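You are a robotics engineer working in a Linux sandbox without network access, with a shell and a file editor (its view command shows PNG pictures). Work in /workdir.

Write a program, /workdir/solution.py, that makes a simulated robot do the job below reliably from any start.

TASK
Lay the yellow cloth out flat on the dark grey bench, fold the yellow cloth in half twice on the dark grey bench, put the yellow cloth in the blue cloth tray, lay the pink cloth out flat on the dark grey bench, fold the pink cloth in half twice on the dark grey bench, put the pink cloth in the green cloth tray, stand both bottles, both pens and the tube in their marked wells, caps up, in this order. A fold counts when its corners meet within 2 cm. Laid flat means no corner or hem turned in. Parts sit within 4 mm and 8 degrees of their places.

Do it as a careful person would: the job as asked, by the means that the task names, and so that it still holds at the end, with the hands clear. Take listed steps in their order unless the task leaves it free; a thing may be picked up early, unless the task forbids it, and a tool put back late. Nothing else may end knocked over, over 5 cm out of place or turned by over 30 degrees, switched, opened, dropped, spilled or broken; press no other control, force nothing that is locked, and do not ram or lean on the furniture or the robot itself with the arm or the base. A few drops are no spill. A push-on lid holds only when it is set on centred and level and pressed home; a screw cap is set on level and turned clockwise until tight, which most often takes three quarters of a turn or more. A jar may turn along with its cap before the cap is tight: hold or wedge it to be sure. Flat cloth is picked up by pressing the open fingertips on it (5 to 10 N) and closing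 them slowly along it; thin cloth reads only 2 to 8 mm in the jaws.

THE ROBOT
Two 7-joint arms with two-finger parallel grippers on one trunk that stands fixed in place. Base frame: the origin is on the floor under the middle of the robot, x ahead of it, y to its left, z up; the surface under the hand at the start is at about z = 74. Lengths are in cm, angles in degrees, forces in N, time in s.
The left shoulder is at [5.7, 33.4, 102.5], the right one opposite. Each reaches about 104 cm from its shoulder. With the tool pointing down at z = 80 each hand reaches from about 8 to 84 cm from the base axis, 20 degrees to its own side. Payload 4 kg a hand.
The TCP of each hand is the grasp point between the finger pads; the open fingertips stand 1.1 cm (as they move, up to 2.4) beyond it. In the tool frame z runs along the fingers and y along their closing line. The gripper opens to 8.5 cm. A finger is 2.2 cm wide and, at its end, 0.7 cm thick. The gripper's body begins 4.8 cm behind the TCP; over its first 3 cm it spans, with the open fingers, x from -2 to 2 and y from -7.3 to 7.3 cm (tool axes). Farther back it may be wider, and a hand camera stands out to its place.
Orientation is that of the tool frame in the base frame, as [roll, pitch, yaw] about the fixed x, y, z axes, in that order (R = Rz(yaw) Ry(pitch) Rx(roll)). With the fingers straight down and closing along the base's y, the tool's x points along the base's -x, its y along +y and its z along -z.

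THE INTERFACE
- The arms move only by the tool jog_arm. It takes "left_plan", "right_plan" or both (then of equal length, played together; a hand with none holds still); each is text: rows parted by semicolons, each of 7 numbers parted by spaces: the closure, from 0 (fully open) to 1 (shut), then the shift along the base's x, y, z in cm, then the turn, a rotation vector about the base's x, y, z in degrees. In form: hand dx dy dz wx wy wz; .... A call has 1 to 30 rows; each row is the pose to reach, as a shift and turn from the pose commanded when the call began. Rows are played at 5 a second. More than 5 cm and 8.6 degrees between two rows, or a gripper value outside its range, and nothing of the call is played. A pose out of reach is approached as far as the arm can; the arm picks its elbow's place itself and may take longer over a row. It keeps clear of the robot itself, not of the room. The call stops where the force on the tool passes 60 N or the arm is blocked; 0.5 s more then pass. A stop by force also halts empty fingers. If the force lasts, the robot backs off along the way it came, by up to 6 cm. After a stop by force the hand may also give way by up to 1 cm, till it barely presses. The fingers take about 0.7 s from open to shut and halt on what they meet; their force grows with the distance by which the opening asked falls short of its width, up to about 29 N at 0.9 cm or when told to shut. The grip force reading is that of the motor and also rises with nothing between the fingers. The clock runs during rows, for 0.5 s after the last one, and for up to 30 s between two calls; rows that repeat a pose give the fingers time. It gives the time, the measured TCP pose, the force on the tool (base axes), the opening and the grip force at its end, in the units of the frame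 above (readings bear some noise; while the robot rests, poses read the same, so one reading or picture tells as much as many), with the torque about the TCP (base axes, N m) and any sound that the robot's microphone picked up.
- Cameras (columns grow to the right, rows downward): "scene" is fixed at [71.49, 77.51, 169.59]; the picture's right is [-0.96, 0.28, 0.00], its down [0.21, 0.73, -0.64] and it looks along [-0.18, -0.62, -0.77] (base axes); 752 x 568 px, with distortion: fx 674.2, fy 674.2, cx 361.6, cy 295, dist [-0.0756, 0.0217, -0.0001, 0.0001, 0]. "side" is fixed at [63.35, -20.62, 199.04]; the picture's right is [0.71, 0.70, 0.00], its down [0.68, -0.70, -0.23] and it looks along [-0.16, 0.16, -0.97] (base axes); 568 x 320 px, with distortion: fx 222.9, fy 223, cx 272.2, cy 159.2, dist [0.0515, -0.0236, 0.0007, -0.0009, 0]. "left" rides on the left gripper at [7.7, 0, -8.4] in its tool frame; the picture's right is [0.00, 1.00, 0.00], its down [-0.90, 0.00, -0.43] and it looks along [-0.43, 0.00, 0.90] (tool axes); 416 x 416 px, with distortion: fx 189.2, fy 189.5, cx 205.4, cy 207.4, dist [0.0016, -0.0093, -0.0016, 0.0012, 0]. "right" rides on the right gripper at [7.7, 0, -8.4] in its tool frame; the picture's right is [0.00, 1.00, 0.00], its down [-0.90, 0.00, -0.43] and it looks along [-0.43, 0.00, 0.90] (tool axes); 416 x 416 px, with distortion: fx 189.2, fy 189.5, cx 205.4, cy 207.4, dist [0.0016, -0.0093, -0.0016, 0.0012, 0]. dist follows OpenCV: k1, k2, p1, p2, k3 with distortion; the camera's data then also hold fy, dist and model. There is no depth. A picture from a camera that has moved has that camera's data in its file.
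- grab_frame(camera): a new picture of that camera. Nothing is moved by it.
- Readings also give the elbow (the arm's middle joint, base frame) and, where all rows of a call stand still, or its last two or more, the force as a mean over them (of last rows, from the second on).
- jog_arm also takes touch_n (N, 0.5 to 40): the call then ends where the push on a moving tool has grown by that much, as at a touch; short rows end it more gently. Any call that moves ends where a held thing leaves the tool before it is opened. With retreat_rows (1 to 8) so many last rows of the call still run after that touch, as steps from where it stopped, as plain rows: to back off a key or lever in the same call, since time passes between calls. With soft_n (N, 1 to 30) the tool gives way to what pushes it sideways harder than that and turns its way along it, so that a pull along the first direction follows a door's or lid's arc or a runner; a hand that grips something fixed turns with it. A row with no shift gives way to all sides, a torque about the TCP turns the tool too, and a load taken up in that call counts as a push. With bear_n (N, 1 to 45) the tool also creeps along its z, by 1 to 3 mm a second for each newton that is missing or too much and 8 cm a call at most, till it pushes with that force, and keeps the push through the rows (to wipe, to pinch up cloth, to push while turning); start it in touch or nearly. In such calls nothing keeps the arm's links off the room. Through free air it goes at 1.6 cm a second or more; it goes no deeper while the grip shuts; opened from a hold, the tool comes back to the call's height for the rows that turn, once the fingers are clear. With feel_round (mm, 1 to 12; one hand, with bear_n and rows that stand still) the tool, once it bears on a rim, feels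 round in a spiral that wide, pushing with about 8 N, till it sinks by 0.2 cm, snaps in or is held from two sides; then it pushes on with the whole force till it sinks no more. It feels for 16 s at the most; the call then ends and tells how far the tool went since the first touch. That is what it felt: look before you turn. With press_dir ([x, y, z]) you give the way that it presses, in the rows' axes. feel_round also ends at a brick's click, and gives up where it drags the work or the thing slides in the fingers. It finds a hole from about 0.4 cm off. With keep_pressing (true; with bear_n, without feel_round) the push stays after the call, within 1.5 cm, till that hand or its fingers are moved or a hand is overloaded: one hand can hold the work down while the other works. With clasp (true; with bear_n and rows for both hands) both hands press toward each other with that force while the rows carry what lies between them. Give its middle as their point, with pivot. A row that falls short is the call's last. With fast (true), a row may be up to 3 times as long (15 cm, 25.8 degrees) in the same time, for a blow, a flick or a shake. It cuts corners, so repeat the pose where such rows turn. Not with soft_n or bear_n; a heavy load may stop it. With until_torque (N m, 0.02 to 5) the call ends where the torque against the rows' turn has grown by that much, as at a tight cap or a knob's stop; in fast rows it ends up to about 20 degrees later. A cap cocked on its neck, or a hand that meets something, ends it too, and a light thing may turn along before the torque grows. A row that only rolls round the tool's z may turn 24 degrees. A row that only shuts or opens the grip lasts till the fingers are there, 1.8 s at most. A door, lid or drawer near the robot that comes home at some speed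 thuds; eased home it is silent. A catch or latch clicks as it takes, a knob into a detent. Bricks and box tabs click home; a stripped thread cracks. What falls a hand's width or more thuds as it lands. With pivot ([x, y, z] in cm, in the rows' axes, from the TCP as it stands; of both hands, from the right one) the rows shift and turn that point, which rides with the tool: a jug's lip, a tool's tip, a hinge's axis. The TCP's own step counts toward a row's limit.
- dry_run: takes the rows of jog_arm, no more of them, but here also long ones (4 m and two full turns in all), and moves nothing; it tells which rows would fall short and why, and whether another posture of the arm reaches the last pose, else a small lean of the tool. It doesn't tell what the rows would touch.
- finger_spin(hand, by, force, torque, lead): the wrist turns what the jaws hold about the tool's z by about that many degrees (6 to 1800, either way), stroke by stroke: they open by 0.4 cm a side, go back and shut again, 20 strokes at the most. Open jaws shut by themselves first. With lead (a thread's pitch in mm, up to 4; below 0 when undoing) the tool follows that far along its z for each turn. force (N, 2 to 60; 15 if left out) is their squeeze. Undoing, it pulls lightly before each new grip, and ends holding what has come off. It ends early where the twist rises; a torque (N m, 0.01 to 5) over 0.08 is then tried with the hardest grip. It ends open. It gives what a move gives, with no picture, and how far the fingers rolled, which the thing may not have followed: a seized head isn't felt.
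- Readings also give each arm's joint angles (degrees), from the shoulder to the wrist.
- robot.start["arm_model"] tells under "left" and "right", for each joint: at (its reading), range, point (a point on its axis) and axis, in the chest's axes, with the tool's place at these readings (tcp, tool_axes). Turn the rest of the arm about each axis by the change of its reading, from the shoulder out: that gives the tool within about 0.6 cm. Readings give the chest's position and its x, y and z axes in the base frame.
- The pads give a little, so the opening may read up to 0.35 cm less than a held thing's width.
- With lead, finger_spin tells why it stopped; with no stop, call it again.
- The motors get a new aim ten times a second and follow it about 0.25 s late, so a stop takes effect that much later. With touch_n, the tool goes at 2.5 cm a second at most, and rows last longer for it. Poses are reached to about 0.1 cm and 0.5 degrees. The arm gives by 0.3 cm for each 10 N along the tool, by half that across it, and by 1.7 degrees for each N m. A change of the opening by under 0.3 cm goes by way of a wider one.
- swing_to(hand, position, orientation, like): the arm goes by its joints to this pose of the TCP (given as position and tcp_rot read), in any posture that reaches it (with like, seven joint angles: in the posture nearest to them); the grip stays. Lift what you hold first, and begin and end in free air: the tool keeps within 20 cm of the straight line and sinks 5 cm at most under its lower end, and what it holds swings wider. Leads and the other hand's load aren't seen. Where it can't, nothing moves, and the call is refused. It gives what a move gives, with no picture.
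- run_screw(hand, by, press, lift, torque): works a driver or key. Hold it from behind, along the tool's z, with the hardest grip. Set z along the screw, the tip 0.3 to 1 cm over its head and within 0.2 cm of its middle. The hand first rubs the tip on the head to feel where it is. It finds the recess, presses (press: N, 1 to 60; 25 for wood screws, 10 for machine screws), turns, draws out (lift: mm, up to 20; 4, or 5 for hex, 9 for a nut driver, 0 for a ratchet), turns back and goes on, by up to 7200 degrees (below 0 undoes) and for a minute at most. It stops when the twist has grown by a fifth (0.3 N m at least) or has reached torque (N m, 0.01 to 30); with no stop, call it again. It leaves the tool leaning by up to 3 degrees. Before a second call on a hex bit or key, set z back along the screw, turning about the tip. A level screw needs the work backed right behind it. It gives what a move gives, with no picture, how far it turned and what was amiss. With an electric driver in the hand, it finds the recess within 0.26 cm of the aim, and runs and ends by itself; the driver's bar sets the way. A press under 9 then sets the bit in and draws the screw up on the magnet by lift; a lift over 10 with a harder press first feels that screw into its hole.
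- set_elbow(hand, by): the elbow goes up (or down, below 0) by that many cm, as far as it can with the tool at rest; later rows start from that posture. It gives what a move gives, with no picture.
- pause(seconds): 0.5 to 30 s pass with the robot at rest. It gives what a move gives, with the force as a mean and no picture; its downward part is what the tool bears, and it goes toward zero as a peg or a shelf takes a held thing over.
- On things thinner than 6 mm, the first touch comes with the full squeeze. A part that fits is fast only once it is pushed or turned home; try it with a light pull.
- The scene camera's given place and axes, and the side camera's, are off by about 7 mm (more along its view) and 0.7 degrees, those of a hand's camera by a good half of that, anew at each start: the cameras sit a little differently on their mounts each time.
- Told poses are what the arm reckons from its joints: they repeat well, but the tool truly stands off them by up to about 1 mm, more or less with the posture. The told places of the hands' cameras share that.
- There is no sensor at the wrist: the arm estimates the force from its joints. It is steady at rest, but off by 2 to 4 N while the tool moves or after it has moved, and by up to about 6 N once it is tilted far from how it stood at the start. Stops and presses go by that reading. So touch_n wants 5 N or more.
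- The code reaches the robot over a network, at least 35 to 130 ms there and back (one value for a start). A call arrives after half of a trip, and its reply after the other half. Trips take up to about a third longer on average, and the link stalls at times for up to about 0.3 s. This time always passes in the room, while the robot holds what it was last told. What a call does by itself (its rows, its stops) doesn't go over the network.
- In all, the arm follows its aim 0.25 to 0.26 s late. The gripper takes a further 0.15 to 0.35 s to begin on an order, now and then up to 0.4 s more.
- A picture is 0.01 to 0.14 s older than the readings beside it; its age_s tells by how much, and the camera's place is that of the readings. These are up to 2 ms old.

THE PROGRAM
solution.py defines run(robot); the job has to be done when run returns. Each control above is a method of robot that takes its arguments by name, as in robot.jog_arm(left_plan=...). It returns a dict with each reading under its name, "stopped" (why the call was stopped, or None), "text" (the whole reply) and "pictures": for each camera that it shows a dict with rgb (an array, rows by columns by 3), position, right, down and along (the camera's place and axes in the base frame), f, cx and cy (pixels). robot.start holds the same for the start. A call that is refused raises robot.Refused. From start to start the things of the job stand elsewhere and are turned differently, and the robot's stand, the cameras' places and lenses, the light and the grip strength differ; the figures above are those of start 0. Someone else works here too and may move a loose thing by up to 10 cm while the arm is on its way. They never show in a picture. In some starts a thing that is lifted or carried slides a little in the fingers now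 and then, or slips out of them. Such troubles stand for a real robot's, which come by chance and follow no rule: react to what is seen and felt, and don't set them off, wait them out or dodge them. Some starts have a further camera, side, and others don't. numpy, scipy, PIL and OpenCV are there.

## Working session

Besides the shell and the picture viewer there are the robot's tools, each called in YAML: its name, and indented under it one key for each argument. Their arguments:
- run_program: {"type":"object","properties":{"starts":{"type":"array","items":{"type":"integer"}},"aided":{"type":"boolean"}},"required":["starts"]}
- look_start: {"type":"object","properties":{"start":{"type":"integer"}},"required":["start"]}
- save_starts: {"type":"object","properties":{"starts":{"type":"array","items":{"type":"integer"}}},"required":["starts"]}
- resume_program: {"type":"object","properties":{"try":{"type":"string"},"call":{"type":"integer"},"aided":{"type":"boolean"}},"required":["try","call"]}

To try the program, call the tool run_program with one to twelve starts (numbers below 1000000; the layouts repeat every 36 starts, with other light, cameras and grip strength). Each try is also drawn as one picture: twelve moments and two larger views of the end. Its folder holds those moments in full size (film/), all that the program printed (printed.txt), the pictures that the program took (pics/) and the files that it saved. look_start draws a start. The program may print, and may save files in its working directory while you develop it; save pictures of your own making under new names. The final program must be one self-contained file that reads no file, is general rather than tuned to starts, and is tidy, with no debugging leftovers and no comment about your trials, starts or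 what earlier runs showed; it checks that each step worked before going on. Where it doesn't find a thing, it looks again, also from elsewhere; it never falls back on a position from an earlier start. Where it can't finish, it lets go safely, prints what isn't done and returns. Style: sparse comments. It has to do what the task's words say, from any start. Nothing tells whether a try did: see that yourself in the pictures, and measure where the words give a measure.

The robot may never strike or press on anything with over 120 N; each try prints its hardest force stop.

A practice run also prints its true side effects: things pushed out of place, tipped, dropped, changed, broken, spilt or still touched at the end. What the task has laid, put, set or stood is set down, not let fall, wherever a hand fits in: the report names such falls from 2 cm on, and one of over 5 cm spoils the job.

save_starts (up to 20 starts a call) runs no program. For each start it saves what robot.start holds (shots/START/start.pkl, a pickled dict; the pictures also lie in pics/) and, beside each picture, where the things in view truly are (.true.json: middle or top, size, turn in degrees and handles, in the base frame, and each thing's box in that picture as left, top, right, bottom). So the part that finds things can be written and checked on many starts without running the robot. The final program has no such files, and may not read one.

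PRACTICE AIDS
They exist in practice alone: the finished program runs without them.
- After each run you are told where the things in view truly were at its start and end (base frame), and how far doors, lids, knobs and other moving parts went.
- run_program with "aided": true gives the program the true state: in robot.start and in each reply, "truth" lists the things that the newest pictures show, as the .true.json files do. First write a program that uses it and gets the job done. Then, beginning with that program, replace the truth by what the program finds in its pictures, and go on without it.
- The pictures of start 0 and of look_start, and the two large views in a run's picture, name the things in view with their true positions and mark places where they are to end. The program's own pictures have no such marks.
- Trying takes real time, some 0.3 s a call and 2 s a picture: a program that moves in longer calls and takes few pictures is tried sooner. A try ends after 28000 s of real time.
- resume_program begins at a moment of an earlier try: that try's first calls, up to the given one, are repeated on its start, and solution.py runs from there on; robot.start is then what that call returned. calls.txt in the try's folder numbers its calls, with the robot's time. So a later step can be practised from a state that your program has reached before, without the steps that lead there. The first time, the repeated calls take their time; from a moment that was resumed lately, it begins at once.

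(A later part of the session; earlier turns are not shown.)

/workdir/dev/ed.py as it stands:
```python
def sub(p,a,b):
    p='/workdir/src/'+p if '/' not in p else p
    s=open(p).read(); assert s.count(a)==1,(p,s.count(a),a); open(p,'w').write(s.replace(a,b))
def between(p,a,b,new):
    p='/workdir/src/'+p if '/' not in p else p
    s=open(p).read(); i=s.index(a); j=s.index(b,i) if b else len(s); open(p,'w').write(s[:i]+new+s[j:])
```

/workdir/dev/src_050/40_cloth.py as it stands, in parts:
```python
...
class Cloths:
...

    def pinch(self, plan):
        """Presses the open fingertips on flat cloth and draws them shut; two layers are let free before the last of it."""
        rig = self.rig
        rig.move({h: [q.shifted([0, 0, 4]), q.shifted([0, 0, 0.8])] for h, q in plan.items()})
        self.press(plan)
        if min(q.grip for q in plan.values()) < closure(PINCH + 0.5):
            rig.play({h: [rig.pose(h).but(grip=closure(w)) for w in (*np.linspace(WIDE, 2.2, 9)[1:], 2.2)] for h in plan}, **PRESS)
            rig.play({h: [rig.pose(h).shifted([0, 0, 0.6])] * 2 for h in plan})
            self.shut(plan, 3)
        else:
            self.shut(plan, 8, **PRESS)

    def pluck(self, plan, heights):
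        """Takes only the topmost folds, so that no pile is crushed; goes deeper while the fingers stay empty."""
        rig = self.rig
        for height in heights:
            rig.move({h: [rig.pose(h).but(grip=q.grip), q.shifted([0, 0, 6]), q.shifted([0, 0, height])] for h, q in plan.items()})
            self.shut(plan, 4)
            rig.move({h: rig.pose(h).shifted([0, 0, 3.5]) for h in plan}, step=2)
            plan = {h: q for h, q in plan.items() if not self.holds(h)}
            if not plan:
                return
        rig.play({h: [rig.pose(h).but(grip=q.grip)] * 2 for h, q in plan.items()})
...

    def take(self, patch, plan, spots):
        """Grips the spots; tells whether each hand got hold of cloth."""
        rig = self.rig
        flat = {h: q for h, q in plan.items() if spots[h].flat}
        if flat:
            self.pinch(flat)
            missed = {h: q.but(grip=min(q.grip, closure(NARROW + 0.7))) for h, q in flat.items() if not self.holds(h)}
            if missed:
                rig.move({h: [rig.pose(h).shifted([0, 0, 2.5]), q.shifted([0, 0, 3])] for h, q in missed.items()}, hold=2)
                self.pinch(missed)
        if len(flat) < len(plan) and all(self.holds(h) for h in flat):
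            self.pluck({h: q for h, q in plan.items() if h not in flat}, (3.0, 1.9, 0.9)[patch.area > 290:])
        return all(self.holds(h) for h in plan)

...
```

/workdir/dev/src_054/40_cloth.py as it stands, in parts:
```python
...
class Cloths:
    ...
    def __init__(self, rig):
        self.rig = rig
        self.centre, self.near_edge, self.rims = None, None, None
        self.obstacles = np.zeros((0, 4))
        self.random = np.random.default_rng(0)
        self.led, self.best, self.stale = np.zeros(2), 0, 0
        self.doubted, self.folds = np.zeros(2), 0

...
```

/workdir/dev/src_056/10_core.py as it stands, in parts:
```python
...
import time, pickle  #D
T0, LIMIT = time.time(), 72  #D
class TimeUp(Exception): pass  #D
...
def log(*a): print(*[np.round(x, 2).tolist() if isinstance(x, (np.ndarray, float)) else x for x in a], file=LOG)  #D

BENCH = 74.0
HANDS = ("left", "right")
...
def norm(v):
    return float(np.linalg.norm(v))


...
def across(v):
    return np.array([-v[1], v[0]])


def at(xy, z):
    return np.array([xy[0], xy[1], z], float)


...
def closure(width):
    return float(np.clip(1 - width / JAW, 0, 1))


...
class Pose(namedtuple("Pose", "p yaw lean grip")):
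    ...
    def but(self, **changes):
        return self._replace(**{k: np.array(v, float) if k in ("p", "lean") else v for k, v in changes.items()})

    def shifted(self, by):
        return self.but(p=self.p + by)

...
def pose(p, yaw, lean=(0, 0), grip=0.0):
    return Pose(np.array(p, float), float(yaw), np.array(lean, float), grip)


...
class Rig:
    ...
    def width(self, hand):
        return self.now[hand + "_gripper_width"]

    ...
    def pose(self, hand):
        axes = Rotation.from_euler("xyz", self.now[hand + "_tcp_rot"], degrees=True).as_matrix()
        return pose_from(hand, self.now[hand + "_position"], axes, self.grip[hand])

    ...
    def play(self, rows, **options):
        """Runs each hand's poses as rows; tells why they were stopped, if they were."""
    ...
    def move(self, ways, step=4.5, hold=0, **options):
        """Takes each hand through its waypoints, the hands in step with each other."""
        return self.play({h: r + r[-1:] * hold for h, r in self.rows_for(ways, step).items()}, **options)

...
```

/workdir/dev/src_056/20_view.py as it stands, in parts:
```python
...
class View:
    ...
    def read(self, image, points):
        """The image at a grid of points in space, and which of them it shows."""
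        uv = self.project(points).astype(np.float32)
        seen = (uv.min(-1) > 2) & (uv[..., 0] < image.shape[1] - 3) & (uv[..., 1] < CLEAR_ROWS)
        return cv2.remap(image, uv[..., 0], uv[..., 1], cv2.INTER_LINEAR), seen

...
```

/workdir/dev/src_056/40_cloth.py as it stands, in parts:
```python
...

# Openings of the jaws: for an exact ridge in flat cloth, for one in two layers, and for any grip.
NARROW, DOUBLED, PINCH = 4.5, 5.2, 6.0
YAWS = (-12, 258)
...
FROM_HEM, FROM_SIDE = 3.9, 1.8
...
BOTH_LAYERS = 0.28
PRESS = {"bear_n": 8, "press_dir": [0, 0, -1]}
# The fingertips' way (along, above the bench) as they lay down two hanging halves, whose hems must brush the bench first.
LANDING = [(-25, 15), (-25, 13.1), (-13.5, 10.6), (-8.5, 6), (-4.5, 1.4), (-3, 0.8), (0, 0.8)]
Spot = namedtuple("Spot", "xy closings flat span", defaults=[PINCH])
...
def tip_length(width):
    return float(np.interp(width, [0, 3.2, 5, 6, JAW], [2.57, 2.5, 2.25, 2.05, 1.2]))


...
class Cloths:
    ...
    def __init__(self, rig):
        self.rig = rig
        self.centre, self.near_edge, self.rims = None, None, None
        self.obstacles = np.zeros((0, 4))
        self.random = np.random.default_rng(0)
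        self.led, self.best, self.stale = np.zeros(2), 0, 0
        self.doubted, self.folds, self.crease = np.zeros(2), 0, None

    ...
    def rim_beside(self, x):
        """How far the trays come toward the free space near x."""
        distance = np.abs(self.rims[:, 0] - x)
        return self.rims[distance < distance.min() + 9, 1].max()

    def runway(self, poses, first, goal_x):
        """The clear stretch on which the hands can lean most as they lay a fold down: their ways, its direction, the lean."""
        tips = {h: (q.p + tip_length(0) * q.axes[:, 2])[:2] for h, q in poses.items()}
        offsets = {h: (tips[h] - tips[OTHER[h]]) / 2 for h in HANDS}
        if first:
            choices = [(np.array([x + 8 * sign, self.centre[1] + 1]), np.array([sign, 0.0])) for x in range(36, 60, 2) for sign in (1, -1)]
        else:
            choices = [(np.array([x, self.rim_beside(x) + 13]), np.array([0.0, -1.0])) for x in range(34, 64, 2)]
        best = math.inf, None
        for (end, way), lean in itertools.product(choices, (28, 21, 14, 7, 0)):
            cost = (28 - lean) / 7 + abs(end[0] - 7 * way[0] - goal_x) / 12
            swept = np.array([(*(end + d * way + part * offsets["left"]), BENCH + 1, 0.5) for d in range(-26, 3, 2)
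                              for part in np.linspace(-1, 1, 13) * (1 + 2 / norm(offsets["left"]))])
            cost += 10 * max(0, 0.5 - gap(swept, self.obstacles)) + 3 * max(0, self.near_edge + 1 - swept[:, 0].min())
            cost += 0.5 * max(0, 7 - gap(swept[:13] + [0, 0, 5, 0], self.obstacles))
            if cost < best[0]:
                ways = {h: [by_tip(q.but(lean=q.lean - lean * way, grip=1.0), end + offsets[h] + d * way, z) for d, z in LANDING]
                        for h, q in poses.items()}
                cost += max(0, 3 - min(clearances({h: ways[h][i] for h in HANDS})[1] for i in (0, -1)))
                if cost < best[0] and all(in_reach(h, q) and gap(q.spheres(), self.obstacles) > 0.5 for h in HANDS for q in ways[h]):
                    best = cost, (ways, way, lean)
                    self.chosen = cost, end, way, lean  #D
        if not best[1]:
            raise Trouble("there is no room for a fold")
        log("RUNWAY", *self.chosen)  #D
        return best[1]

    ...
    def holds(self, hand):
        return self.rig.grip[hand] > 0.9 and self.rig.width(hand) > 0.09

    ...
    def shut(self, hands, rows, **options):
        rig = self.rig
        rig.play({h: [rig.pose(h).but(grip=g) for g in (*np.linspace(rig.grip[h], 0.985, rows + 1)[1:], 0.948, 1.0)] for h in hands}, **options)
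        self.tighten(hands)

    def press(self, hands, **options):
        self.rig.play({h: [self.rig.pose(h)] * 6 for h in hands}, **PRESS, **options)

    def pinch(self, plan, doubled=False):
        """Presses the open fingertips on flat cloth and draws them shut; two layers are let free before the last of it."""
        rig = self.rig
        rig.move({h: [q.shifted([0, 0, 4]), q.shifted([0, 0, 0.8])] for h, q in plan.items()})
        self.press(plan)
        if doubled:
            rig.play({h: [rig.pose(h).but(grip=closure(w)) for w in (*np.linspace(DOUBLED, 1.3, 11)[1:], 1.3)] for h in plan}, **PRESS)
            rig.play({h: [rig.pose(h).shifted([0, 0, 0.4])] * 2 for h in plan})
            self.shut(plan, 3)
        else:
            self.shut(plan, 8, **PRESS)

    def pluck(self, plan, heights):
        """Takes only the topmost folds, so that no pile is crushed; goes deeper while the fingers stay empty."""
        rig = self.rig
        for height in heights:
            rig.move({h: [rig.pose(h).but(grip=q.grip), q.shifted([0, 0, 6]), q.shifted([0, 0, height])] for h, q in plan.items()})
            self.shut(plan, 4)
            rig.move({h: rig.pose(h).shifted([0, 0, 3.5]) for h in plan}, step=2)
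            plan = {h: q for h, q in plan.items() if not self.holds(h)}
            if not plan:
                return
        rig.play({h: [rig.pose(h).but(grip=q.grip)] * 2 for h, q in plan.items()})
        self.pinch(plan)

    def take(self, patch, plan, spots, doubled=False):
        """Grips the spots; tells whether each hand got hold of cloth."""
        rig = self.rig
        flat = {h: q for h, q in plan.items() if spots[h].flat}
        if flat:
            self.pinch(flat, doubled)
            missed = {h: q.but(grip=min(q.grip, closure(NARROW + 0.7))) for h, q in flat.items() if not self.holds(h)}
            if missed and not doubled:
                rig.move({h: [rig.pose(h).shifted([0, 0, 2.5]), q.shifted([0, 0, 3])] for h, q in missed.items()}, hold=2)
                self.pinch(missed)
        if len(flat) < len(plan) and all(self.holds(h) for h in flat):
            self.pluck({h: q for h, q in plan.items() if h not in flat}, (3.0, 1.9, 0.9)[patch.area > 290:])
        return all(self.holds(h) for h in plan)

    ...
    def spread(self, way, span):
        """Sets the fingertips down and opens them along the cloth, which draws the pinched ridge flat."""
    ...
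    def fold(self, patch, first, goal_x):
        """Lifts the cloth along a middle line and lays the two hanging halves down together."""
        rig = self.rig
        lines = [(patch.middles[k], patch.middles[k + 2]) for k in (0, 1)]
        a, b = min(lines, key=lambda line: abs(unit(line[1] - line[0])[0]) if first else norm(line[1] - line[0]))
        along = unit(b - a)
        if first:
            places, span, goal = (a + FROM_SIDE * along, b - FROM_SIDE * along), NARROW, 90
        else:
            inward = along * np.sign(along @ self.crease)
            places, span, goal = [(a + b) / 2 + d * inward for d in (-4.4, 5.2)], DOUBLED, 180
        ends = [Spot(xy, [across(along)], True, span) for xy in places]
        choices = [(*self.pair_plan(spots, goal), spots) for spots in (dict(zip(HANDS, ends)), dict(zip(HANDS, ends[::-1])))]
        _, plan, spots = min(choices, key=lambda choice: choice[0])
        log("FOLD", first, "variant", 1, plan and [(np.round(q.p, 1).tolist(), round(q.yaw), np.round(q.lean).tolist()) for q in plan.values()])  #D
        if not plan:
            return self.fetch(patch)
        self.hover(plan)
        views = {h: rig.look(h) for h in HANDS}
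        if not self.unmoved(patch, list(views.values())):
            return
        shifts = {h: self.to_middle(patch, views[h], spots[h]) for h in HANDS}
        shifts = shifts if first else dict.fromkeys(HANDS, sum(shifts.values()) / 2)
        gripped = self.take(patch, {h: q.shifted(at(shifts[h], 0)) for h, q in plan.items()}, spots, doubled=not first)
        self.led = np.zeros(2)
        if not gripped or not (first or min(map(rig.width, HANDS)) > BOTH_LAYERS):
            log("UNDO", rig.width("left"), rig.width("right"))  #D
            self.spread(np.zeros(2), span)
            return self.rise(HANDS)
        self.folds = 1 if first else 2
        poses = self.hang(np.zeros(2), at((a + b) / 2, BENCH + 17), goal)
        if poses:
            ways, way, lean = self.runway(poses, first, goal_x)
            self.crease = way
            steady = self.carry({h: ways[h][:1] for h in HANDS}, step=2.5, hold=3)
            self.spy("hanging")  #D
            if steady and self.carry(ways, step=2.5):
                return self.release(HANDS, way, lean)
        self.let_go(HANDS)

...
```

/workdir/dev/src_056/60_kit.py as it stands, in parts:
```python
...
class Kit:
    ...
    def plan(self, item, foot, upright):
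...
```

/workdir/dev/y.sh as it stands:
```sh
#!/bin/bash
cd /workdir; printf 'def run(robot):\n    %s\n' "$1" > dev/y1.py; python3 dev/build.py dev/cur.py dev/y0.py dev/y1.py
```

```bash
cd /workdir
cat > /tmp/e.py <<'E'
exec(open('/workdir/dev/ed.py').read())
f='/workdir/src/40_cloth.py'
sub(f,'''# Openings of the jaws: for an exact ridge in flat cloth, for one in two layers, and for any grip.
NARROW, DOUBLED, PINCH = 4.5, 5.2, 6.0''','''# Openings of the jaws: for an exact ridge in flat cloth, for any grip, and for a high ridge.
NARROW, PINCH, WIDE = 4.5, 6.0, 8.0''')
sub(f,'''LANDING = [(-25, 15), (-25, 13.1), (-13.5, 10.6), (-8.5, 6), (-4.5, 1.4), (-3, 0.8), (0, 0.8)]''',
'''FIRST_LANDING = [(-25, 15), (-25, 13.1), (-13.5, 10.6), (-8.5, 6), (-4.5, 1.4), (-3, 0.8), (0, 0.8)]
SECOND_LANDING = [(-23, 13.3), (-23, 11.5), (-12, 9), (-7.8, 5.2), (-4.3, 1.4), (-3, 0.8), (0, 0.8)]''')
sub(f,'''        if first:
            choices = [(np.array([x + 8 * sign''','''        landing = FIRST_LANDING if first else SECOND_LANDING
        if first:
            choices = [(np.array([x + 8 * sign''')
sub(f,"self.rim_beside(x) + 13]","self.rim_beside(x) + 14.7]")
sub(f,"for d in range(-26, 3, 2)","for d in range(landing[0][0] - 1, 3, 2)")
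sub(f,"for d, z in LANDING]","for d, z in landing]")
between(f,"    def pinch(self, plan, doubled=False):","    def pluck(self",'''    def pinch(self, plan):
        """Presses the open fingertips on flat cloth and draws them shut."""
        self.rig.move({h: [q.shifted([0, 0, 4]), q.shifted([0, 0, 0.8])] for h, q in plan.items()})
        self.press(plan)
        self.shut(plan, 8, **PRESS)

    def gather(self, plan):
        """Pinches two layers: a low ridge sets the line, and a high one is clamped deep enough to hold the inner layer too."""
        rig = self.rig
        rig.move({h: [q.shifted([0, 0, 4]), q.shifted([0, 0, 0.8])] for h, q in plan.items()})
        for span, ridge, rows in ((NARROW, 2.4, 6), (WIDE, 3.0, 10)):
            if span == WIDE:
                opened = {h: rig.pose(h).but(grip=closure(span)) for h in plan}
                rig.play({h: [q] * 4 + [q.but(p=at(q.p, BENCH + tip_length(span) + 0.9))] for h, q in opened.items()})
            self.press(plan)
            widths = [*np.linspace(span, ridge, rows + 1)[1:], ridge]
            rig.play({h: [rig.pose(h).but(grip=closure(width)) for width in widths] for h in plan}, **PRESS)
            rig.play({h: [rig.pose(h).shifted([0, 0, 1])] * 2 for h in plan})
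        self.shut(plan, 6)
        return all(self.holds(h) and rig.width(h) > BOTH_LAYERS for h in plan)

''')
sub(f,"def take(self, patch, plan, spots, doubled=False):","def take(self, patch, plan, spots):")
sub(f,"self.pinch(flat, doubled)","self.pinch(flat)")
sub(f,"if missed and not doubled:","if missed:")
sub(f,'''            places, span, goal = (a + FROM_SIDE * along, b - FROM_SIDE * along), NARROW, 90
        else:
            inward = along * np.sign(along @ self.crease)
            places, span, goal = [(a + b) / 2 + d * inward for d in (-4.4, 5.2)], DOUBLED, 180
        ends = [Spot(xy, [across(along)], True, span) for xy in places]''','''XX''')
sub(f,'''        if first:
XX''','''        inset, goal = (FROM_SIDE, 90) if first else (norm(b - a) / 2 - 5.2, 180)
        ends = [Spot(xy, [across(along)], True, NARROW) for xy in (a + inset * along, b - inset * along)]''')
sub(f,'''        gripped = self.take(patch, {h: q.shifted(at(shifts[h], 0)) for h, q in plan.items()}, spots, doubled=not first)
        self.led = np.zeros(2)
        if not gripped or not (first or min(map(rig.width, HANDS)) > BOTH_LAYERS):
            log("UNDO", rig.width("left"), rig.width("right"))  #D
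            self.spread(np.zeros(2), span)''','''        plan = {h: q.shifted(at(shifts[h], 0)) for h, q in plan.items()}
        self.led = np.zeros(2)
        if not (self.take(patch, plan, spots) if first else self.gather(plan)):
            log("UNDO", rig.width("left"), rig.width("right"))  #D
            self.spread(np.zeros(2), NARROW if first else WIDE)''')
sub(f,"            self.crease = way\n","")
sub(f,"self.doubted, self.folds, self.crease = np.zeros(2), 0, None","self.doubted, self.folds = np.zeros(2), 0")
E
python3 /tmp/e.py; grep -n "crease\b\|DOUBLED\|LANDING" src/*.py; sed -n '/def fold(self/,/def put_in/p' src/40_cloth.py; python3 dev/build.py && timeout 500 python3 dev/mock.py 3 | tail -5; cat dev/ed.py
```

```text
src/40_cloth.py:15:FIRST_LANDING = [(-25, 15), (-25, 13.1), (-13.5, 10.6), (-8.5, 6), (-4.5, 1.4), (-3, 0.8), (0, 0.8)]
src/40_cloth.py:16:SECOND_LANDING = [(-23, 13.3), (-23, 11.5), (-12, 9), (-7.8, 5.2), (-4.3, 1.4), (-3, 0.8), (0, 0.8)]
src/40_cloth.py:267:        landing = FIRST_LANDING if first else SECOND_LANDING
    def fold(self, patch, first, goal_x):
        """Lifts the cloth along a middle line and lays the two hanging halves down together."""
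        rig = self.rig
        lines = [(patch.middles[k], patch.middles[k + 2]) for k in (0, 1)]
        a, b = min(lines, key=lambda line: abs(unit(line[1] - line[0])[0]) if first else norm(line[1] - line[0]))
        along = unit(b - a)
        inset, goal = (FROM_SIDE, 90) if first else (norm(b - a) / 2 - 5.2, 180)
        ends = [Spot(xy, [across(along)], True, NARROW) for xy in (a + inset * along, b - inset * along)]
        choices = [(*self.pair_plan(spots, goal), spots) for spots in (dict(zip(HANDS, ends)), dict(zip(HANDS, ends[::-1])))]
        _, plan, spots = min(choices, key=lambda choice: choice[0])
        log("FOLD", first, "variant", 1, plan and [(np.round(q.p, 1).tolist(), round(q.yaw), np.round(q.lean).tolist()) for q in plan.values()])  #D
        if not plan:
            return self.fetch(patch)
        self.hover(plan)
        views = {h: rig.look(h) for h in HANDS}
        if not self.unmoved(patch, list(views.values())):
            return
        shifts = {h: self.to_middle(patch, views[h], spots[h]) for h in HANDS}
        shifts = shifts if first else dict.fromkeys(HANDS, sum(shifts.values()) / 2)
        plan = {h: q.shifted(at(shifts[h], 0)) for h, q in plan.items()}
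        self.led = np.zeros(2)
        if not (self.take(patch, plan, spots) if first else self.gather(plan)):
            log("UNDO", rig.width("left"), rig.width("right"))  #D
            self.spread(np.zeros(2), NARROW if first else WIDE)
            return self.rise(HANDS)
        self.folds = 1 if first else 2
        poses = self.hang(np.zeros(2), at((a + b) / 2, BENCH + 17), goal)
        if poses:
            ways, way, lean = self.runway(poses, first, goal_x)
            steady = self.carry({h: ways[h][:1] for h in HANDS}, step=2.5, hold=3)
            self.spy("hanging")  #D
            if steady and self.carry(ways, step=2.5):
                return self.release(HANDS, way, lean)
        self.let_go(HANDS)

    def put_in(self, patch, tray):
  released cleaner bottle [77.17 27.52 74.15] [-0.  0.  1.]
  released flux pen [71.96 24.76 74.16] [0. 0. 1.]
  released oil pen [76.87 21.7  74.15] [ 0. -0.  1.]
  released swab tube [81.74 24.56 74.2 ] [-0. -0.  1.]
done clock 568 real 21
def sub(p,a,b):
    p='/workdir/src/'+p if '/' not in p else p
    s=open(p).read(); assert s.count(a)==1,(p,s.count(a),a); open(p,'w').write(s.replace(a,b))
def between(p,a,b,new):
    p='/workdir/src/'+p if '/' not in p else p
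    s=open(p).read(); i=s.index(a); j=s.index(b,i) if b else len(s); open(p,'w').write(s[:i]+new+s[j:])
```

```bash
cd /workdir && sed -i 's/T0, LIMIT = time.time(), 72/T0, LIMIT = time.time(), 66/' src/10_core.py && python3 dev/build.py && cp -r src dev/src_060
```

```text
(no output)
```

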